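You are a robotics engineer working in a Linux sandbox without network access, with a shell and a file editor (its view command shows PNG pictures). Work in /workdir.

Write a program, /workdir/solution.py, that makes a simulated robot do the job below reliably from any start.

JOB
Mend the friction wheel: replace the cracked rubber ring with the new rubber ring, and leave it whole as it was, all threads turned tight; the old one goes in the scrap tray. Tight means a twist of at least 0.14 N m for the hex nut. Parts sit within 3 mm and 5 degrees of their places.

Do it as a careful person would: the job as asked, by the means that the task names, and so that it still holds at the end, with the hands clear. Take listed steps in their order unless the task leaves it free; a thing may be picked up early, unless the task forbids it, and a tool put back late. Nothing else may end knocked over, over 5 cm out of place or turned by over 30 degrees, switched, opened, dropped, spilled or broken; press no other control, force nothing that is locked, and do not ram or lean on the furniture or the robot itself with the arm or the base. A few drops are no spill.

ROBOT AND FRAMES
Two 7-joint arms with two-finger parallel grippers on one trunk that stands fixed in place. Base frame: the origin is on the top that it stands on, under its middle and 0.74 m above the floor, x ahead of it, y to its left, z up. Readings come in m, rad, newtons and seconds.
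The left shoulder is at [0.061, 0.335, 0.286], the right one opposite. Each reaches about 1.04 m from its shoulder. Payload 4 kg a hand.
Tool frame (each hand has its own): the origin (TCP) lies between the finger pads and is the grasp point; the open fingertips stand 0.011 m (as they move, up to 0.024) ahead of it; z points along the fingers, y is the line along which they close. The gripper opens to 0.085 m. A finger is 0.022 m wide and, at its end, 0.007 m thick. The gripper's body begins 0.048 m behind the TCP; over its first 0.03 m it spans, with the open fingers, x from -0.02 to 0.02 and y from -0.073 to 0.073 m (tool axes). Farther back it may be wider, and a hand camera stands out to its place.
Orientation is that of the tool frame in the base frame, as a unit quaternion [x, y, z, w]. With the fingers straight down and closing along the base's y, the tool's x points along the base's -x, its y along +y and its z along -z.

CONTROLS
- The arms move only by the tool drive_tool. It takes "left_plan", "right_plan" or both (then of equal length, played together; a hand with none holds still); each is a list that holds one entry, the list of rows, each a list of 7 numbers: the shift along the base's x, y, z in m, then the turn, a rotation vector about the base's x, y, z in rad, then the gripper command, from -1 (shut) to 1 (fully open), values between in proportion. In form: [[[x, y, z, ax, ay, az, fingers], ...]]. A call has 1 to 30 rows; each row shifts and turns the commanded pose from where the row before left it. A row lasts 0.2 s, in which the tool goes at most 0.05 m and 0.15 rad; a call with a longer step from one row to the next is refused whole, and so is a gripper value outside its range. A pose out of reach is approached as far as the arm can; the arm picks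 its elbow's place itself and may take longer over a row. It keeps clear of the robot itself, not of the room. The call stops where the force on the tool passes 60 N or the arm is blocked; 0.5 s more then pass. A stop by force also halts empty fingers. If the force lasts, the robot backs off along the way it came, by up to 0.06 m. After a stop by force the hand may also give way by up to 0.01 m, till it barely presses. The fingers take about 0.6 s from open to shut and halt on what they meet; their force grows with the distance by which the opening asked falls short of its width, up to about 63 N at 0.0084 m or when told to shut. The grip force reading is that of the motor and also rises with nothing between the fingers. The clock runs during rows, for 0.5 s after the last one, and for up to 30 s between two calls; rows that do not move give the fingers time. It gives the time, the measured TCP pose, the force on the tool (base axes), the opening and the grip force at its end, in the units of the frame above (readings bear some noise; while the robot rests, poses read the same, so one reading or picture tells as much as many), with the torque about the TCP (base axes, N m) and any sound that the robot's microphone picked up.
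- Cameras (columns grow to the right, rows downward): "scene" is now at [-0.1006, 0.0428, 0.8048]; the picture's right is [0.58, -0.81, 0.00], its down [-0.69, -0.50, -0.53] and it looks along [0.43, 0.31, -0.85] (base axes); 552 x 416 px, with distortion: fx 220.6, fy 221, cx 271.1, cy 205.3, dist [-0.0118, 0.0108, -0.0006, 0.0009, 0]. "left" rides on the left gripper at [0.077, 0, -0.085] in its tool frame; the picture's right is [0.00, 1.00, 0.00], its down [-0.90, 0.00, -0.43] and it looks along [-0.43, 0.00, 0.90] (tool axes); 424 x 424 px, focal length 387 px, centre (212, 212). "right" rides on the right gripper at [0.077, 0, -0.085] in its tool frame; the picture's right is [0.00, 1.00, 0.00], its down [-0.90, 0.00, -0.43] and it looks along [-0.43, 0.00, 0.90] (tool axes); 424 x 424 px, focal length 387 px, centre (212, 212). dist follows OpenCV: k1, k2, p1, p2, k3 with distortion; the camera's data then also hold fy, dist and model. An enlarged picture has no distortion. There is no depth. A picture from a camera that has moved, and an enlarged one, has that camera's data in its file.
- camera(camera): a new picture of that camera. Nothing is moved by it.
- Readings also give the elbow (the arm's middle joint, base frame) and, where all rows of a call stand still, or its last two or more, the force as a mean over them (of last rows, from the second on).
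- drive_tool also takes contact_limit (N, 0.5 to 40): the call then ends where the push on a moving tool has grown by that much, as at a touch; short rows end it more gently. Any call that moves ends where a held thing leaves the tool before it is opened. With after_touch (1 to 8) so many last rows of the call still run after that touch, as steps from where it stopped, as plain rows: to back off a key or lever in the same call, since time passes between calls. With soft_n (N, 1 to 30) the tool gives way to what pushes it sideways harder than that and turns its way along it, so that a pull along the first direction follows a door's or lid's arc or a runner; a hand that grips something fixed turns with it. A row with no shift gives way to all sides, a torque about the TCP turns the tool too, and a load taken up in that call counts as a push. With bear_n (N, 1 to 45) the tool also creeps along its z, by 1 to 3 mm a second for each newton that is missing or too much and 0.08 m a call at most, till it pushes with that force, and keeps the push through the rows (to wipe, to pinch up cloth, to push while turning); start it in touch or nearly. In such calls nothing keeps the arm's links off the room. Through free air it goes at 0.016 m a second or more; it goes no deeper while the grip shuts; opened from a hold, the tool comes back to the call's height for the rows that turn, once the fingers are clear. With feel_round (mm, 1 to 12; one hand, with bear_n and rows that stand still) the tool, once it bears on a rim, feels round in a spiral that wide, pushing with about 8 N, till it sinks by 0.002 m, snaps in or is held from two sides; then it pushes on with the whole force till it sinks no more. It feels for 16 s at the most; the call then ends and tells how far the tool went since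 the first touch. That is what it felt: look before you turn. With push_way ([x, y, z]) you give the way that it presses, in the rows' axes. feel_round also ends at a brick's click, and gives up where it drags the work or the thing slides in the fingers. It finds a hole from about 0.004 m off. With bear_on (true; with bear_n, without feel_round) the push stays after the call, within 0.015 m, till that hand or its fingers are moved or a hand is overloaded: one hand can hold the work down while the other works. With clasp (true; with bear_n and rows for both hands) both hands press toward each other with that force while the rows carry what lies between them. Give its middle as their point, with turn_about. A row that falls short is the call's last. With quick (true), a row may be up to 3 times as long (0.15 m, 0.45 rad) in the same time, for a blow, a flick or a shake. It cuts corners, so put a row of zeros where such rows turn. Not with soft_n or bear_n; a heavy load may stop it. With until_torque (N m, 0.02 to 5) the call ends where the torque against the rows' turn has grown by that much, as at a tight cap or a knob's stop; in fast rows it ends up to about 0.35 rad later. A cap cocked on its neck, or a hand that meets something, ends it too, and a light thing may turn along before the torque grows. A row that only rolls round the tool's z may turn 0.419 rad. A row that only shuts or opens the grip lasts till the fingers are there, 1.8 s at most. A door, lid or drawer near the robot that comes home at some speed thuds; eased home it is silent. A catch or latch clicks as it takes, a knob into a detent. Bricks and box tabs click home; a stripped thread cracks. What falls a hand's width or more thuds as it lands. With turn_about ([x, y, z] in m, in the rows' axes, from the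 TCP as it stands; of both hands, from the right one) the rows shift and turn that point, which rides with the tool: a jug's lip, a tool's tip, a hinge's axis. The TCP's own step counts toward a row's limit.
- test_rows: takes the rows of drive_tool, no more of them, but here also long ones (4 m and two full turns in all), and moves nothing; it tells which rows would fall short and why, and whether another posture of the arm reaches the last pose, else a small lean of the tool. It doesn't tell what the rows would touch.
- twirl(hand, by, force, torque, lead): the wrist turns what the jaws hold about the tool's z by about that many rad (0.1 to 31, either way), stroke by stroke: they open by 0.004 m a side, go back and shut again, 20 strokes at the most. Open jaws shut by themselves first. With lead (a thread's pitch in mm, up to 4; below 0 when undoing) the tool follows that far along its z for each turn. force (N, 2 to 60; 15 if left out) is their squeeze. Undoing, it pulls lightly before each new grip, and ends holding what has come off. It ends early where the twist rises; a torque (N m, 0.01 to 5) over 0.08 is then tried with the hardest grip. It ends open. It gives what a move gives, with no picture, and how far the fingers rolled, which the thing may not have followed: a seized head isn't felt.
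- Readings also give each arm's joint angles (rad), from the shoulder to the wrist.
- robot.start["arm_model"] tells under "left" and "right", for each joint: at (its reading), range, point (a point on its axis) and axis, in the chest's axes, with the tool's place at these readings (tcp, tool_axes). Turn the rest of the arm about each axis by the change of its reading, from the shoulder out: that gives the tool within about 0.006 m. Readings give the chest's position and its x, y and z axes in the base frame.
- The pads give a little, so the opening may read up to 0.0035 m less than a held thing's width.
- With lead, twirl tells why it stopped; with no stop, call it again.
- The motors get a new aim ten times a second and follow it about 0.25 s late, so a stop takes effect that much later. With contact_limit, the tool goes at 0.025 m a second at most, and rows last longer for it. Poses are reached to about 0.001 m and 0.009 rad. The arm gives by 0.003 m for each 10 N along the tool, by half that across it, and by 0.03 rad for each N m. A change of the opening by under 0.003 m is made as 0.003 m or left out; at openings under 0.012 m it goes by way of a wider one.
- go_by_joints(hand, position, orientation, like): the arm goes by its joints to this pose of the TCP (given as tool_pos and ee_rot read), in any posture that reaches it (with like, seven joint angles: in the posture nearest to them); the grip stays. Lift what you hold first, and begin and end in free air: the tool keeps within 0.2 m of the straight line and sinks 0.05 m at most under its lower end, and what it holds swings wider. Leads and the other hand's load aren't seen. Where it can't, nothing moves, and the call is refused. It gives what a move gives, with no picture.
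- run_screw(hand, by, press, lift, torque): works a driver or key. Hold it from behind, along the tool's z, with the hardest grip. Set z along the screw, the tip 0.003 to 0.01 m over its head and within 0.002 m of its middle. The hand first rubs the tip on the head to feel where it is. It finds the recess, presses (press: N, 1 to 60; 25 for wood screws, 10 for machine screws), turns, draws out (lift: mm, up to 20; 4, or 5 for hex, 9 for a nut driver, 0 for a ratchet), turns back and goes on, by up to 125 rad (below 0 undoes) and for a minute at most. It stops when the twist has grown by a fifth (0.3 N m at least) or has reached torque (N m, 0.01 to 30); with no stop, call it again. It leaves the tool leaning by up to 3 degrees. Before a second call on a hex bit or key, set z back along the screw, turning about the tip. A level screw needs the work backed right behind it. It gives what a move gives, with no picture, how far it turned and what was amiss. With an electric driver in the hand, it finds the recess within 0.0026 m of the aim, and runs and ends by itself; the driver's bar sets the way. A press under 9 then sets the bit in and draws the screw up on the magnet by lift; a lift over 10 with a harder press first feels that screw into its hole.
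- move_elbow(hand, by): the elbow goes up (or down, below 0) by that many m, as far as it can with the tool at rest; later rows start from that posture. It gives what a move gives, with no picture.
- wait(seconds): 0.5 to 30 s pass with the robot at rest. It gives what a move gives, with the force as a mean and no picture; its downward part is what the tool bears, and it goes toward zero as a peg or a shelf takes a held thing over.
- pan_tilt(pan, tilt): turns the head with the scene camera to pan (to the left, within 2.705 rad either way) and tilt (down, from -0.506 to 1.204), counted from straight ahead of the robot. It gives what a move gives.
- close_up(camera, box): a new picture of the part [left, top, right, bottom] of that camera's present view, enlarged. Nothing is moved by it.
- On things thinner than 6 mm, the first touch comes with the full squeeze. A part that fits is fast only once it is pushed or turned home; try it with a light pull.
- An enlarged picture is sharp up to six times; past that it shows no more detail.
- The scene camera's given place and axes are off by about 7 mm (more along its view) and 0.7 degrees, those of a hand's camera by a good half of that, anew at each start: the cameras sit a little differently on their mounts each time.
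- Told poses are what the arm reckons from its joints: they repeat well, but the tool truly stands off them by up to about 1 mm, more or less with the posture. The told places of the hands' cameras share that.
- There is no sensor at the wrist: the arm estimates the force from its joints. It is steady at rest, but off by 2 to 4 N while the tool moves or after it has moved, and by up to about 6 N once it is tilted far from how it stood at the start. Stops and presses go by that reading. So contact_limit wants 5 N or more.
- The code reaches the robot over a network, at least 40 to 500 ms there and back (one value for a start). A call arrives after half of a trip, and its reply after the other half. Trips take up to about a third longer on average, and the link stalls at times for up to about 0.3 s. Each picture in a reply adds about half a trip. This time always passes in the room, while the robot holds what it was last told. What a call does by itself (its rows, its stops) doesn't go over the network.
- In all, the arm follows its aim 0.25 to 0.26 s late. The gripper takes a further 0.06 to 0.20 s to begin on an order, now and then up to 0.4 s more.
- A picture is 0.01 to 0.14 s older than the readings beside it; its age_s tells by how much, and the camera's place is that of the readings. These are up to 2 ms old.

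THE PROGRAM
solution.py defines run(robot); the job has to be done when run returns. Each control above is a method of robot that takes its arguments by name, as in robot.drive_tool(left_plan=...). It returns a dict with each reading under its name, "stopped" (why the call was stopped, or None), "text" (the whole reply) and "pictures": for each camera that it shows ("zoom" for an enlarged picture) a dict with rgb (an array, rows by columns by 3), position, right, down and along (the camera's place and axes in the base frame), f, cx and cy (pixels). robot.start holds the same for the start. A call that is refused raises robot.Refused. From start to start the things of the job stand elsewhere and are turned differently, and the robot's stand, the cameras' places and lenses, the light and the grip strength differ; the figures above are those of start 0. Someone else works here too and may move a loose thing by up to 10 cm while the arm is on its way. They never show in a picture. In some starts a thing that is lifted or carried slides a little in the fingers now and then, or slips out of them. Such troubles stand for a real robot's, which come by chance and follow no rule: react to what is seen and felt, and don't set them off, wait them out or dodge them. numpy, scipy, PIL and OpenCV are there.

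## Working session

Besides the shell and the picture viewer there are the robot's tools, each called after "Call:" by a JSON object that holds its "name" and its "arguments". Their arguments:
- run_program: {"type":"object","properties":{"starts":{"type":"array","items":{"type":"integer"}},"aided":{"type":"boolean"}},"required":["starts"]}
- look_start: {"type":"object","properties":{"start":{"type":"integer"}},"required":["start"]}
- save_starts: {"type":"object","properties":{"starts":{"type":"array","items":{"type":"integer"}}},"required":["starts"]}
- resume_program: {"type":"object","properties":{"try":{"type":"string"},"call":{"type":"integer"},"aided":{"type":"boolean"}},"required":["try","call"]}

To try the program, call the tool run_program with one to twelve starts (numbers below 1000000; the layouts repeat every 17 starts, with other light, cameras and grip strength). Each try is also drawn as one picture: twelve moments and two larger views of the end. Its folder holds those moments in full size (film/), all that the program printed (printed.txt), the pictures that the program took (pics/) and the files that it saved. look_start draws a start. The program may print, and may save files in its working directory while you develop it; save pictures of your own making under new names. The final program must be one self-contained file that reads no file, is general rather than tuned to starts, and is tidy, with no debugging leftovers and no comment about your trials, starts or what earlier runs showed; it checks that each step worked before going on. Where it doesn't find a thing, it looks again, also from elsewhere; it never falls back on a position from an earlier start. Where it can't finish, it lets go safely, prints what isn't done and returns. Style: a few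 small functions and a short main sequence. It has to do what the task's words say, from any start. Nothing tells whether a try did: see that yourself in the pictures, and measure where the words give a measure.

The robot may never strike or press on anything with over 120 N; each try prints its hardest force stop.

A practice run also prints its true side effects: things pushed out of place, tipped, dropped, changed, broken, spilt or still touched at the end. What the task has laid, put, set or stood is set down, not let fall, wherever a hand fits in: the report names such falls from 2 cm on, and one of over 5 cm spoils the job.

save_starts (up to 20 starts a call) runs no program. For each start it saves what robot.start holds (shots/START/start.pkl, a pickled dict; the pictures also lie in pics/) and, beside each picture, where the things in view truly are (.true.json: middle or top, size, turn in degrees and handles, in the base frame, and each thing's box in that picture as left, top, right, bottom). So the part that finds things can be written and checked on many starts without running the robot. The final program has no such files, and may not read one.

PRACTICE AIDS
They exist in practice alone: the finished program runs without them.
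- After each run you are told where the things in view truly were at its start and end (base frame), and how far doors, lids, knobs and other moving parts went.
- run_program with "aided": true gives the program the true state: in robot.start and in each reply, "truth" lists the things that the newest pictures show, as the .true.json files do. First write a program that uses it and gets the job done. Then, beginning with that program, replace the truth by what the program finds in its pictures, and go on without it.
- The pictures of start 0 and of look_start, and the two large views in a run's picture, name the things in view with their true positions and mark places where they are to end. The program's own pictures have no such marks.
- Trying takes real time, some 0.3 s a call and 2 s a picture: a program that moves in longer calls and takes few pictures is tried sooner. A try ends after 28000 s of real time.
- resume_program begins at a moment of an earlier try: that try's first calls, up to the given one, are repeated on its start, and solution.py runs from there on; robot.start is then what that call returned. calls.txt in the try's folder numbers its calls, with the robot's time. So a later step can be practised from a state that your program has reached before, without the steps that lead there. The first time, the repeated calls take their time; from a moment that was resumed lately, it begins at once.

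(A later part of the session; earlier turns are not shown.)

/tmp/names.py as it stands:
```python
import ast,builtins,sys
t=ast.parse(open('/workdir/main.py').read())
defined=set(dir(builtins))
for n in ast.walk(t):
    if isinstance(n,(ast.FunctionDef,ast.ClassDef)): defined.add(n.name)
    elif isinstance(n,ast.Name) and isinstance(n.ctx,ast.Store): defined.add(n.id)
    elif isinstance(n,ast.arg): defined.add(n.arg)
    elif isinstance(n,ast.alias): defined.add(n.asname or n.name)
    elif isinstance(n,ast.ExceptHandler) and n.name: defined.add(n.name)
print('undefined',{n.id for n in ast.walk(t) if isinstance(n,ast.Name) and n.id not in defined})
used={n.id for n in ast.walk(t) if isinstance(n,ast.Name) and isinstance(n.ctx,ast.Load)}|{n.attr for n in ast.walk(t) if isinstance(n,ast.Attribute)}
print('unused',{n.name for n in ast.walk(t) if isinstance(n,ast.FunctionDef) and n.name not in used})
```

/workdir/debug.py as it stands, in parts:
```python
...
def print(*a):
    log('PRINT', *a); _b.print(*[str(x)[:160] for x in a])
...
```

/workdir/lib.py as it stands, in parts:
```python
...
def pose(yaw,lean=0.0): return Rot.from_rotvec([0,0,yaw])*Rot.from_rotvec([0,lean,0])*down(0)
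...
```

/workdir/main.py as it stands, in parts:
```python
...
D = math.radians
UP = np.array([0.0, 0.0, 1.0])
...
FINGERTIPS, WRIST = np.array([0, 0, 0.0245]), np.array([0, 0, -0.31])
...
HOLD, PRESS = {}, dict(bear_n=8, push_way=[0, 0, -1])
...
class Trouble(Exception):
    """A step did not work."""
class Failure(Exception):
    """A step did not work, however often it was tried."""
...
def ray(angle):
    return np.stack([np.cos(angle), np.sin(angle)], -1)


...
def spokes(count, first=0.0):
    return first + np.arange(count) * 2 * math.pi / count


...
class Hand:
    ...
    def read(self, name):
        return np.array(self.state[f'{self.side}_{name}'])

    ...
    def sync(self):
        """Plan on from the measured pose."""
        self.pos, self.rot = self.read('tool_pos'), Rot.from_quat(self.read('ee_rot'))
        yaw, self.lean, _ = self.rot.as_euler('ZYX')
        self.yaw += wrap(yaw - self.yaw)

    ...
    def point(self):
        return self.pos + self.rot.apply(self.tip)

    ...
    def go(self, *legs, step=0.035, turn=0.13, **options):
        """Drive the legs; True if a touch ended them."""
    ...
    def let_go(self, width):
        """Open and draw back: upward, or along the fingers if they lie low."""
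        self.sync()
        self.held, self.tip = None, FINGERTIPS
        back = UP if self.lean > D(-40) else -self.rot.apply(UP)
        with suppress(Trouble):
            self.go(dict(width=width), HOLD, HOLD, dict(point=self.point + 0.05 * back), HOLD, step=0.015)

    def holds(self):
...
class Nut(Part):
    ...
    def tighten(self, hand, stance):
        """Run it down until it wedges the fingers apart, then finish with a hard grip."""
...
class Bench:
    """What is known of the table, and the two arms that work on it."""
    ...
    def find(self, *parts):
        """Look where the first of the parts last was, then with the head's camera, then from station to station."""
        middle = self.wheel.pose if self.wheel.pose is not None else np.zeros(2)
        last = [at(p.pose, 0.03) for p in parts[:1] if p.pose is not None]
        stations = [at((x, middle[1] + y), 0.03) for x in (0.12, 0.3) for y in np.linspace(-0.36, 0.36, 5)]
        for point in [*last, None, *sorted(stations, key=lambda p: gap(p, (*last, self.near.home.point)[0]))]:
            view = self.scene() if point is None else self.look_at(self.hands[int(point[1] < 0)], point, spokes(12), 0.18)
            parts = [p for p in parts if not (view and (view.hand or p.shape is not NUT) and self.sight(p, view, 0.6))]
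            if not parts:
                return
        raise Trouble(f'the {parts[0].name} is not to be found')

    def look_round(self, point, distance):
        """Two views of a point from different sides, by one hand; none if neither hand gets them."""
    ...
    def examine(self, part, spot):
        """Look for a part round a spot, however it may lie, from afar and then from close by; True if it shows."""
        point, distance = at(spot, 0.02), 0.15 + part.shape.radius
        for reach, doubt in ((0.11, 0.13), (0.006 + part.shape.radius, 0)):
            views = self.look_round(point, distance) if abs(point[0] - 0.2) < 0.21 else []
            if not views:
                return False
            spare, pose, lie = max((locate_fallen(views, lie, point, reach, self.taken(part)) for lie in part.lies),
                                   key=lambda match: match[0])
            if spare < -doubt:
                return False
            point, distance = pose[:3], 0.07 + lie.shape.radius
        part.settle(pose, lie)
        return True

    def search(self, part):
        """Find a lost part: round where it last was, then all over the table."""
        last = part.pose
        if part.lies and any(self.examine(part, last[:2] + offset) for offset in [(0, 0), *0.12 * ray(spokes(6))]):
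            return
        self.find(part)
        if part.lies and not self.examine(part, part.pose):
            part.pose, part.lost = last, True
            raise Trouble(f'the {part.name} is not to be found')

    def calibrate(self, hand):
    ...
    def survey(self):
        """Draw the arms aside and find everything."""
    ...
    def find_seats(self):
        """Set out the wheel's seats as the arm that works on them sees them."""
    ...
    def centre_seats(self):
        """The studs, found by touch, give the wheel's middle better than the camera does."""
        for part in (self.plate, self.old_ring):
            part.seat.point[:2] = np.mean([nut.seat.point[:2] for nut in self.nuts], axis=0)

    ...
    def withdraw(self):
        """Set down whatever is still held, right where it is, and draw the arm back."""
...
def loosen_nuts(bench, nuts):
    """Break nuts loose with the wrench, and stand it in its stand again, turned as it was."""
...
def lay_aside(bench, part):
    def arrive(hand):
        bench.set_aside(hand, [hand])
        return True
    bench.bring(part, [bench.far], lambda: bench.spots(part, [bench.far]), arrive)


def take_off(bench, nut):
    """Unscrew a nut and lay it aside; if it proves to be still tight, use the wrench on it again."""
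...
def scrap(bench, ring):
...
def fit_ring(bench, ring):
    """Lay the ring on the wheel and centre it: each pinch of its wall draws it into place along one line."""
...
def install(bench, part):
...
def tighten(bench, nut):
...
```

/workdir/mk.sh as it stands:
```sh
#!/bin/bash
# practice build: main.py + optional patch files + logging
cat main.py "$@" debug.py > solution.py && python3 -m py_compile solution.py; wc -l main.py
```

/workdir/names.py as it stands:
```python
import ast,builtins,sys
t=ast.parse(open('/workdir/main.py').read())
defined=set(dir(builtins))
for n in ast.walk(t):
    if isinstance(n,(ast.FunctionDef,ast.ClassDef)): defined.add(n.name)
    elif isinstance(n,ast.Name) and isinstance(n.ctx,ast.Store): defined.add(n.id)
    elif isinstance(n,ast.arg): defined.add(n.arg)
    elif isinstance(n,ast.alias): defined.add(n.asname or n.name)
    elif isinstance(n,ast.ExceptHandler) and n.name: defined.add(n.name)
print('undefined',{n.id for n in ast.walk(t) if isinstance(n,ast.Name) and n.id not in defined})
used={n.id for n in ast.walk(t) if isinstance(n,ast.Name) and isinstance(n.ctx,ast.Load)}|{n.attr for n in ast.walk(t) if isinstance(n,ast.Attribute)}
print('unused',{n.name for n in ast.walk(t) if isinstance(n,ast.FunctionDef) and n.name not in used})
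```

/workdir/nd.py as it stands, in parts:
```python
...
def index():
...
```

```bash
cd /workdir && sed -n 800,1200p main.py
```

```text
        side = self.wheel.pose[1] if self.sight(self.wheel, scenes[0]) else 0.0
        self.near, self.far = self.hands if side > 0 else self.hands[::-1]
        for hand, azimuth, reach in ((self.near, D(30) + 2.4 * abs(side), 0.36), (self.far, 0, 0.29)):
            hand.home = Stance(at(hand.shoulder[:2] + reach * ray(hand.sign * azimuth), 0.17), 0, 0)
            hand.go(dict(point=np.minimum(hand.point, (0.34, 1, 1))), dict(point=at(hand.home.point, hand.point[2]), yaw=0))
            self.park(hand)
        scenes.append(self.scene())
        if not self.sight(self.wheel, scenes[1], 0.6):
            self.find(self.wheel)
        seen = self.wheel.pose
        for hand in self.far, self.near:
            self.calibrate(hand)
        for scene in scenes:
            scene.position = scene.position + at(self.wheel.pose - seen, 0)
        hidden = [p for p in (self.tray, self.new_ring, self.wrench) if not any(self.sight(p, scene) for scene in scenes)]
        if hidden:
            self.find(*hidden)
        cells, room = bare_table(scenes)
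        self.table = cells, np.maximum(room, 0.1 - np.linalg.norm(cells - self.new_ring.pose[:3], axis=1))

    def find_seats(self):
        """Set out the wheel's seats as the arm that works on them sees them."""
        centre, angle = self.far.wheel[:2], self.far.wheel[3]
        self.plate.seat = Place(at(centre, PLATE_SEAT), [angle])
        between_studs = [a + d for a in spokes(3, angle + D(60)) for d in (0, D(-15), D(15))]
        self.old_ring.seat = self.new_ring.seat = Place(at(centre, RING_SEAT), between_studs)
        for nut, azimuth in zip(self.nuts, spokes(3, angle)):
            nut.seat = Place(at(centre + STUD_CIRCLE * ray(azimuth), THREAD_START), spokes(2, azimuth), D(-60))
        for part in (self.plate, self.old_ring, *self.nuts):
            part.sit()
        self.pins = [(*centre, 0.016, WHEEL.height), *((*nut.seat.point[:2], 0.007, NUT_TOP) for nut in self.nuts)]

    def centre_seats(self):
        """The studs, found by touch, give the wheel's middle better than the camera does."""
        for part in (self.plate, self.old_ring):
            part.seat.point[:2] = np.mean([nut.seat.point[:2] for nut in self.nuts], axis=0)

    def spots(self, part, hands):
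        """Free places on the table that the given hands reach, the nearest to the wheel first."""
        cells, room = self.table
        things = self.obstacles(part)
        aside = np.linalg.norm(cells[:, None, :2] - things[:, :2], axis=2) - things[:, 2] - np.where(things[:, 3] > 0.07, 0.08, 0)
        free = (np.minimum(room - 0.02, aside.min(axis=1) - 0.025) > part.shape.radius) & (room > 0.045) & (cells[:, 0] > 0.14)
        cost = np.linalg.norm(cells - self.wheel.pose[:3], axis=1)
        for hand in self.hands:
            reach = np.linalg.norm(cells[:, :2] - hand.shoulder[:2], axis=1)
            free &= (0.18 < reach) & (reach < (0.67 if hand in hands else 2))
            cost += 3 * np.maximum(0.3 - reach, 0) * (hand in hands)
        return [Place(cell, spokes(12)) for cell in cells[free][np.argsort(cost[free])[:12:2]]]

    # ------------------------------------------------------------ handling things

    def choose_grip(self, hand, part, places, origin=None):
        """(turn, lean, stance) of the easiest grip with which the hand can also set the part on one of the places."""
        grasp, options = part.grasp, []
        for lean, turn, shift in product(grasp.leans, grasp.turns, grasp.shifts):
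            rise = grasp.rise + (0.011 * math.sin(lean) if grasp.pad[2] else 0)
            tip = grasp.pad - attitude(0, lean).inv().apply(at(grasp.wall * ray(-turn) + (shift, 0), rise))
            picks = self.stances(hand, [origin or part.place()], turn, lean, tip)
            puts = self.stances(hand, places, turn, lean - grasp.pitch, tip)
            options += [(a[0] + b[0] + abs(shift) / 0.02, turn, lean, a, b) for a in picks[:4] for b in puts[:4]]
        reachable = {}
        for _, turn, lean, pick, put in sorted(options, key=lambda o: o[0])[:60]:
            self.use(hand).sync()
            above = pick[1].by(FINGERTIPS)
            legs = [*self.way(hand, hand.stance.by(FINGERTIPS), above), above._asdict(), dict(yaw=above.yaw + pick[2].swing)]
            if id(pick) not in reachable:
                reachable[id(pick)] = hand.can(*legs)
            onward = [*self.way(hand, pick[1], put[1])[::2], put[1].raised(0.05)._asdict(), put[1]._asdict()]
            if reachable[id(pick)] and hand.can(*legs[::2], above._asdict(), *onward, dict(yaw=put[1].yaw + put[2].swing)):
                return turn, lean, pick[1]
        return None

    def hover(self, hand, stance, width):
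        hand.sync()
        hand.go(*self.way(hand, hand.stance.by(FINGERTIPS), stance.by(FINGERTIPS).raised(0.04)), dict(width=width), HOLD)

    def stand_at(self, hand, part, place, width):
        """Hover over a part that is to be worked on where it is; the grip for that."""
        grip = self.choose_grip(hand, part, [place], place)
        if not grip:
            raise Trouble(f'the {part.name} is out of reach')
        self.hover(hand, grip[2], width)
        return grip

    def pinch(self, hand, part, stance):
        """Come down round the part and close on it. One that fell is taken deeper, as its height is less sure."""
        doubt = 0.002 if part.lie else 0
        if hand.lower(stance, 4 * doubt) < 0.003 + doubt:
            hand.go(dict(point=hand.point + UP * doubt, width=part.grasp.squeeze), HOLD, HOLD)
        if not hand.grips(part.grasp):
            self.snags.append(stance)
            raise Trouble(f'the grip on the {part.name} failed')
        hand.sync()

    def take(self, hand, part, turn, lean, stance):
        """Look at the part from above, grip it and lift it; False if it turns out to lie elsewhere."""
        before = part.pose
        self.hover(hand, stance, part.grasp.opening)
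        if part.seated:
            stance = part.loosen(hand, stance)
        elif not part.lie:
            part.lost = not self.sight(part, hand.look())
            change = (part.pose - before)[:4] * (1, 1, 1, bool(part.shape.period))
            if part.lost or np.linalg.norm(change[:3]) > 0.012 or abs(change[3]) > D(25):
                return False
            stance = stance._replace(point=part.pose[:3], yaw=stance.yaw + change[3])
        self.pinch(hand, part, stance)
        tip = hand.rot.inv().apply(stance.point - hand.pos)
        tip[1] = stance.tip[1]
        if part.seated:
            part.detach(hand, stance)
        if part is self.wrench and self.stand.pose is None:
            self.stand.pose = part.pose * (1, 1, 0, 1, 0)
        hand.held, hand.grip, part.seated = part, (turn, lean - part.grasp.pitch, tip), False
        if not hand.lift(0.03):
            raise Trouble(f'the {part.name} is stuck')
        return True

    def put(self, hand, places, slack=0.004):
        """Carry the held part to one of the places and lower it until it touches; how high over the place it stays."""
        part = hand.held
        spread = 0.25 if part.grasp.pitch else max(0.06, part.grasp.wall + 0.045, part.shape.radius + 0.01)
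        hand.aimed = self.visit(hand, self.stances(hand, places, *hand.grip), spread)
        if hand.aimed is None:
            raise Trouble(f'the {hand.side} arm reaches no place for the {part.name}')
        left = hand.lower(hand.aimed, slack)
        if not hand.holds():
            raise Trouble(f'the {part.name} has left the hand')
        return left

    def release(self, hand):
        part = hand.held
        hand.let_go(part.grasp.opening)
        part.settle(np.r_[hand.aimed.point, hand.aimed.yaw - hand.grip[0], 0])

    def set_aside(self, hand, hands):
        """Set the held part on the table, where the given hands reach it, and see how it lies."""
        part, spots = hand.held, self.spots(hand.held, hands)
        if self.put(hand, spots, slack=0.012) > 0.02:
            hand.lift(0.03)
            self.put(hand, [s for s in spots if gap(s.point, hand.aimed.point) > 0.03], slack=0.012)
        pitched = bool(part.grasp.pitch)
        self.release(hand)
        part.lost = pitched or not self.sight(part, hand.look())

    def recover(self, part):
        """After a mishap with a part: set it down if the hand still holds it, else let go and give it up as lost."""
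        hand = self.busy
        hand.sync()
        if hand.held and hand.holds() and hand.lift(0.02):
            return self.set_aside(hand, [hand])
        if hand.held:
            part.pose = np.r_[hand.stance.of(hand.grip[2])[:2], 0, 0, 0]
        part.lost = True
        hand.let_go(hand.read('gripper_width') + 0.008)

    def persist(self, part, attempt):
        """Repeat an attempt with a part until it returns True, recovering from mishaps in between."""
        mishap = False
        for _ in range(TRIES):
            try:
                if mishap:
                    self.recover(part)
                mishap = False
                for lost in [p for p in self.parts if p.lost]:
                    self.search(lost)
                if attempt():
                    return
            except Trouble as trouble:
                print('Trying again:', trouble)
                mishap = True
        raise Failure(f'the work on the {part.name} keeps going wrong')

    def bring(self, part, hands, places, arrive):
        """Have one of the hands take a part to one of its places, by way of the table where need be."""
        def attempt():
            plans = [(h, True) for h in hands if not part.lie or part.lie.whole] + [(self.far, False), (self.near, False)]
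            for hand, direct in plans:
                grip = self.choose_grip(hand, part, places() if direct else self.spots(part, [hand, *hands]))
                if grip:
                    break
            else:
                raise Trouble(f'no arm can move the {part.name}')
            if self.take(hand, part, *grip) and direct and arrive(hand):
                return True
            if hand.held:
                hand.lift(0.02)
                self.set_aside(hand, [hand] if direct else [hand, *hands])
                part.lost |= direct
        self.persist(part, attempt)

    def withdraw(self):
        """Set down whatever is still held, right where it is, and draw the arm back."""
        hand = self.busy
        if hand:
            hand.sync()
            if hand.held:
                hand.lower(hand.stance._replace(point=at(hand.point, 0)))
            hand.let_go(hand.read('gripper_width') + 0.008)
            self.park(hand)


# ---------------------------------------------------------------- the steps

def nut_place(hand, k):
    stud = hand.wheel[:2] + STUD_CIRCLE * ray(hand.wheel[3] + k * D(120))
    return Place(at(stud, NUT_TOP), spokes(18), D(100))


def break_loose(bench, hand, k):
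    """Turn the socket on a nut until it drops over it, and on from there; False if it does not drop."""
    left = bench.put(hand, [nut_place(hand, k)])
    start = hand.aimed
    for feel in (False, True) if left < 0.0035 else ():
        if feel:
            hand.lower(start, slack=0.004)
            hand.feel_round(start, 3)
        hand.go(dict(yaw=start.yaw + D(65)), HOLD, turn=0.07, **PRESS)
        hand.sync()
        if hand.point[2] < NUT_TOP + left - 0.004 or not hand.lift(0.014):
            hand.go(dict(yaw=start.yaw + D(100)), HOLD, turn=0.07, **PRESS)
            return hand.lift(0.02)
    return False


def loosen_nuts(bench, nuts):
    """Break nuts loose with the wrench, and stand it in its stand again, turned as it was."""
    stand, tight = bench.stand, [bench.nuts.index(nut) for nut in nuts]

    def stand_place():
        return Place(at(stand.pose, WRENCH_REST), spokes(2, stand.pose[3]))

    def arrive(hand):
        while tight and break_loose(bench, hand, tight[0]):
            tight.pop(0)
        left = bench.put(hand, [stand_place()])
        if 0.022 < left < 0.06:
            left = hand.feel_round(hand.aimed, 10)
        stand.lost = not -0.003 < left <= 0.022
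        if not stand.lost:
            bench.release(hand)
        return not (tight or stand.lost)
    bench.bring(bench.wrench, [bench.near], lambda: [nut_place(bench.near, tight[0]) if tight else stand_place()], arrive)


def lay_aside(bench, part):
    def arrive(hand):
        bench.set_aside(hand, [hand])
        return True
    bench.bring(part, [bench.far], lambda: bench.spots(part, [bench.far]), arrive)


def take_off(bench, nut):
    """Unscrew a nut and lay it aside; if it proves to be still tight, use the wrench on it again."""
    for _ in range(3):
        with suppress(Seized):
            return lay_aside(bench, nut)
        loosen_nuts(bench, [nut])
    lay_aside(bench, nut)


def scrap(bench, ring):
    tray = bench.tray

    def places():
        return [Place(at(tray.pose, 0.004), spokes(4, tray.pose[3] + D(a))) for a in (45, 25, 65)]

    def arrive(hand):
        tray.lost = not -0.003 < bench.put(hand, places()) < 0.018
        if not tray.lost:
            bench.release(hand)
            tray.lost = ring.lost = locate(hand.look(), SCRAP_RING, ring.pose, 0.03) is None
        return not tray.lost
    tray.lost = True
    bench.bring(ring, [bench.far, bench.near], places, arrive)


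def fit_ring(bench, ring):
    """Lay the ring on the wheel and centre it: each pinch of its wall draws it into place along one line."""
    def arrive(hand):
        if bench.put(hand, [ring.seat]) > 0.02:
            return False
        bench.release(hand)
        ring.sit()
        angles = ring.seat.angles
        for _ in range(3):
            turn, _, stance = bench.stand_at(bench.far, ring, ring.seat._replace(angles=angles), 0.04)
            bench.pinch(bench.far, ring, stance)
            bench.far.let_go(0.04)
            angles = [a for a in ring.seat.angles if abs(math.cos(a + turn - stance.yaw)) < 0.3]
        return True
    bench.bring(ring, [bench.far, bench.near], lambda: [ring.seat], arrive)


def install(bench, part):
    def arrive(hand):
        if not part.attach(hand, bench.put(hand, [part.seat])):
            return False
        bench.release(hand)
        part.sit()
        return True
    bench.bring(part, [bench.far], lambda: [part.seat], arrive)


def tighten(bench, nut):
    def attempt():
        if not nut.seated:
            install(bench, nut)
        nut.tighten(bench.far, bench.stand_at(bench.far, nut, nut.seat, NUT_GRASP.opening)[2])
        bench.far.let_go(NUT_GRASP.opening)
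        return True
    bench.persist(nut, attempt)


def run(robot):
    bench = Bench(robot)
    try:
        bench.survey()
        bench.find_seats()
        loosen_nuts(bench, bench.nuts)
        for nut in bench.nuts:
            take_off(bench, nut)
        bench.centre_seats()
        lay_aside(bench, bench.plate)
        scrap(bench, bench.old_ring)
        fit_ring(bench, bench.new_ring)
        for part in (bench.plate, *bench.nuts):
            install(bench, part)
        for nut in bench.nuts:
            tighten(bench, nut)
        print('The wheel is mended.')
    except (Trouble, Failure) as trouble:
        print('The wheel is not mended:', trouble)
    try:
        bench.withdraw()
    except Trouble as trouble:
        print('The arm is not drawn back:', trouble)
```

```bash
cd /workdir && cat debug.py && cat fv.py && grep -n "out of reach" runs/039_start20/printed.txt | head; ls runs/039_start20 | head -20
```

```text
# ======== practice logging (not part of the final program)
import builtins as _b, traceback as _tb, time as _time, pickle as _pk
np.set_printoptions(precision=4, suppress=True, linewidth=220)
_log = open('log.txt', 'w')
def log(*a): _b.print(*a, file=_log, flush=True)
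def print(*a):
    log('PRINT', *a); _b.print(*[str(x)[:160] for x in a])
_T = {}; _views = []; _clock = [0]
class _Spy:
    def __init__(s, robot): s._r = robot; s.start = robot.start; s.Refused = robot.Refused; s.n = 0; s.tests = 0
    def __getattr__(s, name):
        def call(**k):
            try: r = _maybe_slip(s, name, k) or getattr(s._r, name)(**k)
            except s.Refused as e:
                log('   REFUSED', name, str(e)[:200]); raise
            s.n += 1
            if name == 'test_rows':
                s.tests += 1
                if 'fall short' in r['text']: log('   test:', r['text'][r['text'].find('fall short'):][:130])
            elif name == 'camera':
                log(f'   #{s.n} camera', k['camera'], *[(t['name'][:7], t.get('centre'), t['yaw'], t.get('tilt')) for t in r.get('truth', []) if t['name'] not in ('scrap', 'leaflet') and _T.get((t['name'], str(t.get('centre')))) != (t['yaw'], t.get('tilt'))])
                for t in r.get('truth', []): _seen.append(t)
                for t in r.get('truth', []): _T[t['name'], str(t.get('centre'))] = (t['yaw'], t.get('tilt'))
            else:
                side = k.get('hand') or ('left' if 'left_plan' in k else 'right'); H = _H[side]; _clock[0] = r['clock']
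                R = Rot.from_quat(r[side + '_ee_rot']); y, l, _ = R.as_euler('ZYX', degrees=True)
                opts = ' '.join(f'{a}={b}' for a, b in k.items() if a in ('contact_limit', 'bear_n', 'feel_round', 'quick'))
                snd = [x for x in r['text'].split('\n') if 'sound' in x.lower() or 'heard' in x.lower()]
                log(f"   #{s.n} {name[:5]} {side[0]} t={r['clock']:.0f} tip", np.array(r[side + '_tool_pos']) + R.apply(H.tip), f"y{y:.0f} l{l:.0f} w{r[side + '_gripper_width']:.4f} g{r[side + '_grasp_force']:.0f} F",
                    np.round(r[side + '_force']).astype(int), 'q', np.round(r[side + '_joint angles'], 1)[[0, 1, 2, 6]], opts, (r['stopped'] or '')[:70], *snd)
            return r
        return call
_H = {}
def _short(x):
    if isinstance(x, Part): return x.name
    if isinstance(x, Hand): return x.side
    if isinstance(x, Stance): return f'{x.point} y{math.degrees(x.yaw):.0f} l{math.degrees(x.lean):.0f}'
    if isinstance(x, tuple): return '(' + ' '.join(_short(y) for y in x) + ')'
    if isinstance(x, float): return f'{x:.4f}'
    if isinstance(x, (bool, int, np.bool_, np.ndarray, type(None))): return str(x)
    return ''
def _wrap(owner, name, enter=False):
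    f = getattr(owner, name) if owner else globals()[name]
    def g(*a, **k):
        if enter: log(f'>> {name}', *[_short(x) for x in a], f't={_clock[0]:.0f}')
        r = f(*a, **k)
        extra = [a[1].pose] if name == 'sight' and r else [a[1].wheel, a[1].mount * 1000] if name == 'calibrate' else []
        log(f'<< {name}', *[_short(x) for x in a], '->', _short(r), *extra)
        return r
    setattr(owner, name, g) if owner else globals().__setitem__(name, g)
for _n in ('sight', 'calibrate', 'choose_grip', 'put', 'release'): _wrap(Bench, _n)
for _n in ('find', 'take', 'set_aside', 'search', 'bring', 'park', 'recover'): _wrap(Bench, _n, True)
for _n in ('detach', 'attach', 'spin'): _wrap(Nut, _n, True)
_wrap(Nut, 'feel_top'); _wrap(Part, 'attach', True)
_fa = Nut.feel_axis
def _fa2(s, hand, stance):
    b = s.seat.point.copy(); _fa(s, hand, stance); log('<< feel_axis', b, '->', s.seat.point)
Nut.feel_axis = _fa2
_tg = Nut.tighten
def _tg2(s, hand, stance):
    _tg(s, hand, stance)
Nut.tighten = _tg2
_wrap(None, 'break_loose', True)
_hi = Hand.__init__
def _hinit(s, robot, side): _H[side] = s; _hi(s, robot, side)
Hand.__init__ = _hinit
_run = run
def run(robot):
    spy = _Spy(robot)
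    try: _run(spy)
    except Exception as e:
        log(_tb.format_exc()); _b.print('CRASH', repr(e)[:200])
    log('END t=%.0f calls %d tests %d' % (_clock[0], spy.n, spy.tests))
_wrap(Nut, 'tighten', True)
_sp = Bench.spots
def _sp2(s, part, hands):
    r = _sp(s, part, hands); log('<< spots', part.name, [h.side for h in hands], len(r), r[0].point if r else ''); return r
Bench.spots = _sp2
_bt = bare_table
def bare_table(views):
    cells, room = _bt(views); _pk.dump((cells, room), open('table.pkl', 'wb')); return cells, room

_seen = []; _slip = {}; _rng = np.random.default_rng()
SLIP = globals().get('SLIP', {})
_tk = Bench.take
def _tk2(s, hand, part, *a):
    key = part.name.split()[-1]
    _slip.clear()
    if _rng.random() < SLIP.get(key, 0) and _count.get(part.name, 0) < SLIP.get('most', 2):
        _slip.update(hand=hand, rows=int(_rng.integers(9 if key == 'wrench' else 4, 26)), part=part)
    return _tk(s, hand, part, *a)
_count = {}
Bench.take = _tk2
def _maybe_slip(s, name, k):
    if name != 'drive_tool' or not _slip or _slip['hand'].held is None: return None
    key = _slip['hand'].side + '_plan'
    if key not in k or 'bear_n' in k or k.get('contact_limit') == 7:
        if k.get('contact_limit') == 7: _slip.clear()
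        return None
    rows = k[key][0]; n = _slip['rows']
    if len(rows) <= n + 1:
        _slip['rows'] = max(0, n - len(rows)); return None
    g = rows[0][6]; w = float(_slip['hand'].read('gripper_width')) + 0.012
    n = min(n, 24)
    new = rows[:n] + [r[:6] + [2 * w / OPEN - 1] for r in rows[n:n + 2]] + [[0] * 6 + [2 * w / OPEN - 1]] * 2 + [[0] * 6 + [g]] * 2
    r = s._r.drive_tool(**{key: [new]})
    r['stopped'] = 'INJECTED: the held thing left the tool'
    _count[_slip['part'].name] = _count.get(_slip['part'].name, 0) + 1; _slip.clear()
    return r
_lf = locate_fallen; _nf = [0]
def locate_fallen(views, lie, point, reach, taken):
    t0 = _time.process_time(); r = _lf(views, lie, point, reach, taken); _nf[0] += 1
    part = _cur[0]; word = {'cracked': 'cracked', 'new': 'new'}.get(part.name.split()[0], part.name.split()[-1])
    truth = [t for t in _seen[-24:] if word in t['name'] and 'centre' in t and 'stand' not in t['name']]
    truth = list({str(t['centre']): t for t in truth}.values())
    k = [i for i, l in enumerate(part.lies) if l is lie][0]
    log(f'FALLEN {_nf[0]} {part.name} lie{k} {"far" if reach > 0.1 else "close"} {r[0] + lie.clear:.2f}', r[1][:3], np.round(np.degrees(r[1][3:])), f'{_time.process_time() - t0:.0f}s', [(t['centre'], t['yaw'], t['tilt']) for t in sorted(truth, key=lambda t: gap(t['centre'], r[1]))[:1]])
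    if k == 0: _pk.dump(dict(name=part.name, point=point, reach=reach, taken=taken, truth=truth, views=[(v.picture, v.mount, np.isnan(v.image[..., 0])) for v in views]), open(f'fallen_{_nf[0]}.pkl', 'wb'))
    return r
_cur = [None]; _se = Bench.search
def _se2(s, part):
    _cur[0] = part; return _se(s, part)
Bench.search = _se2
import sys,numpy as np,cv2,ft,main as M
from PIL import Image
rows=[]
for f in sys.argv[1:]:
    r,n=f.split(':'); d=ft.load(f'runs/{r}/fallen_{n}.pkl'); found=[];lab=f
    for lie in d['lies']:
        s,p,_=M.locate_fallen(d['views'],lie,d['point'],d.get('reach',0.11),d['taken']); found.append((lie.shape,p)); lab+=f' {s:.2f}'
        print(f,round(s,2),p[:3],np.degrees(p[3:]).round())
    t=min(d['truth'],key=lambda t:M.gap(t['centre'],d['point'])) if d['truth'] else None
    if t: print('   truth',t['centre'],t['yaw'],t['tilt'])
    rows.append(ft.draw(d['views'],found,lab,(np.array(t['centre']),60) if t and 'nut' in d['name'] else None))
while len(rows)%2: rows.append(rows[0]*0)
Image.fromarray(np.vstack([np.hstack(rows[i:i+2]) for i in range(0,len(rows),2)])).save('/tmp/m.png')
3:Trying again: the right arm stopped: out of reach
4:Trying again: the right arm stopped: out of reach
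5:Trying again: the right arm stopped: out of reach
calls.txt
fallen_1.pkl
fallen_11.pkl
fallen_3.pkl
fallen_5.pkl
fallen_7.pkl
fallen_9.pkl
film
film.png
log.txt
pics
printed.txt
solution.py
table.pkl
```

```bash
cd /workdir && grep -n -B12 -A6 "out of reach" runs/039_start20/log.txt | cut -c1-260 | head -120
```

```text
127-   #90 drive r t=265 tip [ 0.285  -0.2791  0.0608] y-86 l37 w0.0087 g56 F [ 1  1 -2] q [-0.7  0.6 -0.  -0.2] contact_limit=20 
128->> set_aside  right  t=265
129-<< spots wrench ['right', 'right'] 6 [ 0.36 -0.3   0.  ]
130-   #92 drive r t=270 tip [ 0.3637 -0.3051  0.0909] y-60 l-55 w0.0087 g56 F [ 0  1 -2] q [ 1.4  0.7  0.6 -2.6]  
131-   #93 drive r t=275 tip [ 0.3594 -0.3011  0.0003] y-60 l-55 w0.0087 g56 F [-1  1  0] q [ 1.5  1.   0.7 -2.7] contact_limit=7 stopped in row 23 (right hand): the force on the tool changed by as mu
132-<< put  right  -> 0.0003
133-   #94 drive r t=277 tip [ 0.3432 -0.2715  0.0765] y-60 l-55 w0.0247 g0 F [-1  1 -1] q [ 1.5  0.9  0.6 -2.6]  
134-<< release  right -> None
135-<< set_aside  right  -> None
136->> search  wrench t=277
137->> park  right t=277
138-   #95 drive r t=279 tip [ 0.3343 -0.3209  0.1269] y-53 l-48 w0.0247 g0 F [-1  0  0] q [ 1.5  0.5  0.7 -2.7]  
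139:PRINT Trying again: the right arm stopped: out of reach
140->> recover  wrench t=279
141-   #96 drive r t=281 tip [ 0.312  -0.2917  0.1604] y-53 l-48 w0.0327 g0 F [-2  1 -2] q [ 1.6  0.4  0.6 -2.6]  
142-<< recover  wrench -> None
143->> search  wrench t=281
144->> park  right t=281
145-   #97 drive r t=283 tip [ 0.3182 -0.3157  0.1609] y-49 l-45 w0.0327 g0 F [-3  1 -2] q [ 1.4  0.3  0.4 -2.6]  
146:PRINT Trying again: the right arm stopped: out of reach
147->> recover  wrench t=283
148-   #98 drive r t=285 tip [ 0.2954 -0.2889  0.1969] y-49 l-45 w0.0407 g0 F [ 0  1 -1] q [ 1.5  0.2  0.3 -2.6]  
149-<< recover  wrench -> None
150->> search  wrench t=285
151->> park  right t=285
152-   #99 drive r t=291 tip [ 0.3273 -0.3533  0.1935] y-41 l-38 w0.0407 g0 F [0 1 0] q [-0.8  0.3 -1.8 -2.5]  
153:PRINT Trying again: the right arm stopped: out of reach
154->> recover  wrench t=291
155-   #100 drive r t=293 tip [ 0.3271 -0.353   0.2428] y-41 l-37 w0.0486 g0 F [-1  0 -1] q [-1.   0.5 -2.1 -2.3]  
156-<< recover  wrench -> None
157->> search  wrench t=293
158->> park  right t=293
159-   #101 drive r t=298 tip [ 0.1648 -0.6799  0.1706] y0 l-0 w0.0851 g0 F [ 1 -1 -1] q [-2.   1.4 -2.2 -0.1]  
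```

```bash
cd /workdir && cat ft.py | head -60; grep FALLEN runs/039_start29/log.txt | head -8 | cut -c1-200; time python3 fv.py 039_start29:1
```

```text
import json,sys,time,pickle,numpy as np,cv2
from PIL import Image
import main as M
np.set_printoptions(precision=4,suppress=True,linewidth=200)
def fromfile(f):
    j=json.load(open(f[:-4]+'.json')); p={k:(np.array(v) if isinstance(v,list) else v) for k,v in j.items()}; p['rgb']=np.array(Image.open(f).convert('RGB'))
    return M.View(p)
def load(f):
    d=pickle.load(open(f,'rb')); vs=[]
    for p,m,mask in d['views']:
        v=M.View(p); v.aim(m); v.image[mask]=np.nan; vs.append(v)
    d['views']=vs; d['lies']={'ring':M.RING_LIES,'plate':M.PLATE_LIES,'nut':M.NUT_LIES,'wrench':M.WRENCH_LIES}[d['name'].split()[-1]]
    return d
def draw(views,found,label='',crop=None):
    ims=[]
    for v in views:
        im=cv2.resize(v.picture['rgb'].astype(np.uint8),None,fx=2,fy=2,interpolation=cv2.INTER_CUBIC)
        for (shape,pose),col in zip(found,[(255,0,255),(0,255,0)]):
            for x,y in (v.project(M.outline(v,shape,pose)[0])+0.25)*2: cv2.circle(im,(int(x),int(y)),1 if crop else 3,col,-1)
        if crop:
            c=(v.project(crop[0])*2).astype(int); h=crop[1]; im=np.pad(im,((2000,2000),(2000,2000),(0,0)))[max(c[1]+2000-h,0):c[1]+2000+h,max(c[0]+2000-h,0):c[0]+2000+h]
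        im=cv2.resize(im,(330,330),interpolation=cv2.INTER_AREA) if im.size else np.zeros((330,330,3),np.uint8); ims.append(im)
    im=np.hstack(ims); cv2.putText(im,label,(3,14),0,0.45,(255,255,0),1); return im
if __name__=='__main__':
    P='runs/027_start44/pics/'
    vs=[fromfile(P+f) for f in ('107_left.png','111_left.png')]
    for lie in M.WRENCH_LIES:
        t=time.time(); print(M.locate_fallen(vs,lie,np.array([0.225,0.047]),[]),time.time()-t)
    P='runs/026_start34/pics/'
    vs=[fromfile(P+f) for f in ('357_left.png','392_left.png')]
    t=time.time(); print(M.locate_fallen(vs,M.RING_LIES[0],np.array([0.2,0.28]),[]),time.time()-t)
    vs=[fromfile(P+f) for f in ('331_right.png','364_left.png')]
    for lie in M.NUT_LIES:
        t=time.time(); print(M.locate_fallen(vs,lie,np.array([0.3,0.2]),[]),time.time()-t)
FALLEN 1 wrench lie0 far 0.33 [ 0.2046 -0.2026  0.0711] [19.  0.] 1s [([0.259, -0.133, 0.028], -16.0, 67)]
FALLEN 2 wrench lie1 far 0.41 [ 0.1521 -0.1623  0.0213] [-100.  -41.] 35s [([0.259, -0.133, 0.028], -16.0, 67)]
FALLEN 3 wrench lie0 far 0.34 [ 0.2664 -0.2162  0.0313] [-40.   0.] 1s [([0.259, -0.133, 0.028], -16.0, 67)]
FALLEN 4 wrench lie1 far 0.00 [ 0.2505 -0.2303 -0.0105] [77. -9.] 33s [([0.259, -0.133, 0.028], -16.0, 67)]
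FALLEN 5 wrench lie0 far 0.30 [ 0.3242 -0.044   0.0472] [26.  0.] 1s [([0.259, -0.133, 0.028], -16.0, 67)]
FALLEN 6 wrench lie1 far 0.00 [ 0.3223 -0.0273 -0.0199] [ 28. -17.] 35s [([0.259, -0.133, 0.028], -16.0, 67)]
FALLEN 7 wrench lie0 far 0.31 [ 0.2194 -0.0188  0.0186] [-65.   0.] 1s [([0.259, -0.133, 0.028], -16.0, 67)]
FALLEN 8 wrench lie1 far 0.25 [ 0.2012  0.0258 -0.0072] [106.   2.] 37s [([0.259, -0.133, 0.028], -16.0, 67)]
039_start29:1 -0.31 [ 0.2046 -0.2026  0.0711] [19.  0.]
039_start29:1 -0.15 [ 0.1521 -0.1623  0.0213] [-100.  -41.]
   truth [0.259, -0.133, 0.028] -16.0 67
real	0m30.457s
user	0m54.008s
sys	0m5.763s
```

View /tmp/m.png

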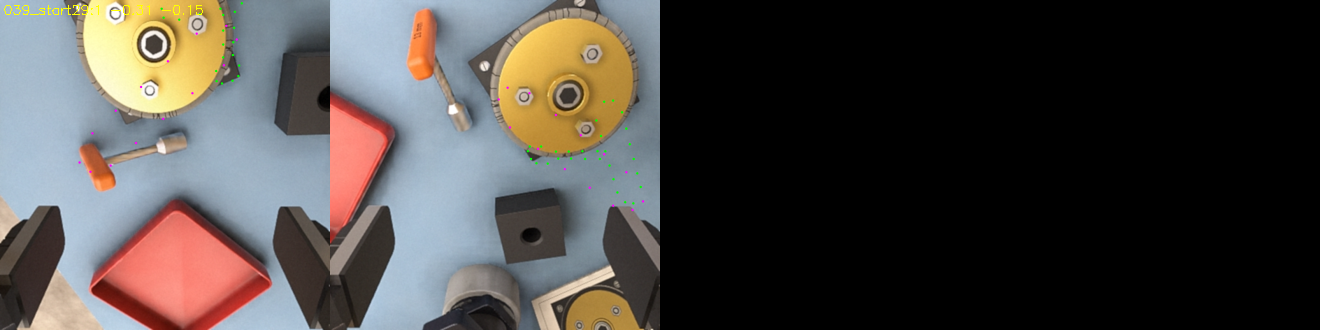

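```bash
cd /workdir && cp main.py main_v6.py && python3 - <<'EOF'
s=open('main.py').read()
def rep(a,b):
    global s
    assert s.count(a)==1,(s.count(a),a)
    s=s.replace(a,b)
rep('''        """Open and draw back: upward, or along the fingers if they lie low."""
        self.sync()
        self.held, self.tip = None, FINGERTIPS
        back = UP if self.lean > D(-40) else -self.rot.apply(UP)
        with suppress(Trouble):
            self.go(dict(width=width), HOLD, HOLD, dict(point=self.point + 0.05 * back), HOLD, step=0.015)
''','''        """Open and draw back upward; fingers that lie low are first drawn back along themselves."""
        self.sync()
        self.held, self.tip = None, FINGERTIPS
        back = self.point - 0.05 * self.rot.apply(UP)
        legs = [dict(point=self.point + UP * 0.05)] if self.lean > D(-40) else [dict(point=back), dict(point=back + UP * 0.07, lean=0)]
        with suppress(Trouble):
            self.go(dict(width=width), HOLD, HOLD, *legs, HOLD, step=0.015)
''')
rep('''        """Look where the first of the parts last was, then with the head's camera, then from station to station."""
''','''        """Look where the first part last was, with the head's camera, and from station to station; those not found."""
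''')
rep('''            if not parts:
                return
        raise Trouble(f'the {parts[0].name} is not to be found')
''','''            if not parts:
                break
        return parts
''')
rep('''            views = self.look_round(point, distance) if abs(point[0] - 0.2) < 0.21 else []
''','''            views = self.look_round(np.minimum(point, (0.38, 1, 1)), distance)
''')
rep('''        last = part.pose
        if part.lies and any(self.examine(part, last[:2] + offset) for offset in [(0, 0), *0.12 * ray(spokes(6))]):
            return
        self.find(part)
        if part.lies and not self.examine(part, part.pose):
            part.pose, part.lost = last, True
            raise Trouble(f'the {part.name} is not to be found')
''','''        fallen = part.lies and part.pose is not None
        spots = [part.pose[:2] + offset for offset in [(0, 0), *0.12 * ray(spokes(6))]] if fallen else []
        for _ in range(2):
            if any(self.examine(part, spot) for spot in spots if 0 < spot[0] < 0.44):
                return
            if not self.find(part) and (not fallen or self.examine(part, part.pose)):
                return
        raise Failure(f'the {part.name} is not to be found')
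''')
rep('''            self.find(self.wheel)
''','''            self.search(self.wheel)
''')
rep('''        if hidden:
            self.find(*hidden)
''','''        for part in hidden and self.find(*hidden):
            self.search(part)
''')
i=s.index('def run(robot):')
s=s[:i]+'''def find_the_things(bench):
    bench.survey()
    bench.find_seats()


def take_the_wheel_apart(bench):
    loosen_nuts(bench, bench.nuts)
    for nut in bench.nuts:
        take_off(bench, nut)
    bench.centre_seats()
    lay_aside(bench, bench.plate)


def change_the_ring(bench):
    scrap(bench, bench.old_ring)
    fit_ring(bench, bench.new_ring)


def put_the_wheel_together(bench):
    for part in (bench.plate, *bench.nuts):
        install(bench, part)


def tighten_the_nuts(bench):
    for nut in bench.nuts:
        tighten(bench, nut)


def run(robot):
    bench = Bench(robot)
    todo = [find_the_things, take_the_wheel_apart, change_the_ring, put_the_wheel_together, tighten_the_nuts]
    try:
        while todo:
            todo[0](bench)
            todo.pop(0)
        print('The wheel is mended.')
    except (Trouble, Failure) as trouble:
        print(f'Giving up, as {trouble}. Not done:', ', '.join(step.__name__.replace('_', ' ') for step in todo))
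    try:
        bench.withdraw()
    except Trouble as trouble:
        print('The arm is not drawn back:', trouble)
'''
open('main.py','w').write(s)
EOF
python3 names.py; ./mk.sh
```

```text
undefined set()
unused {'__init__', 'run'}
1158 main.py
```

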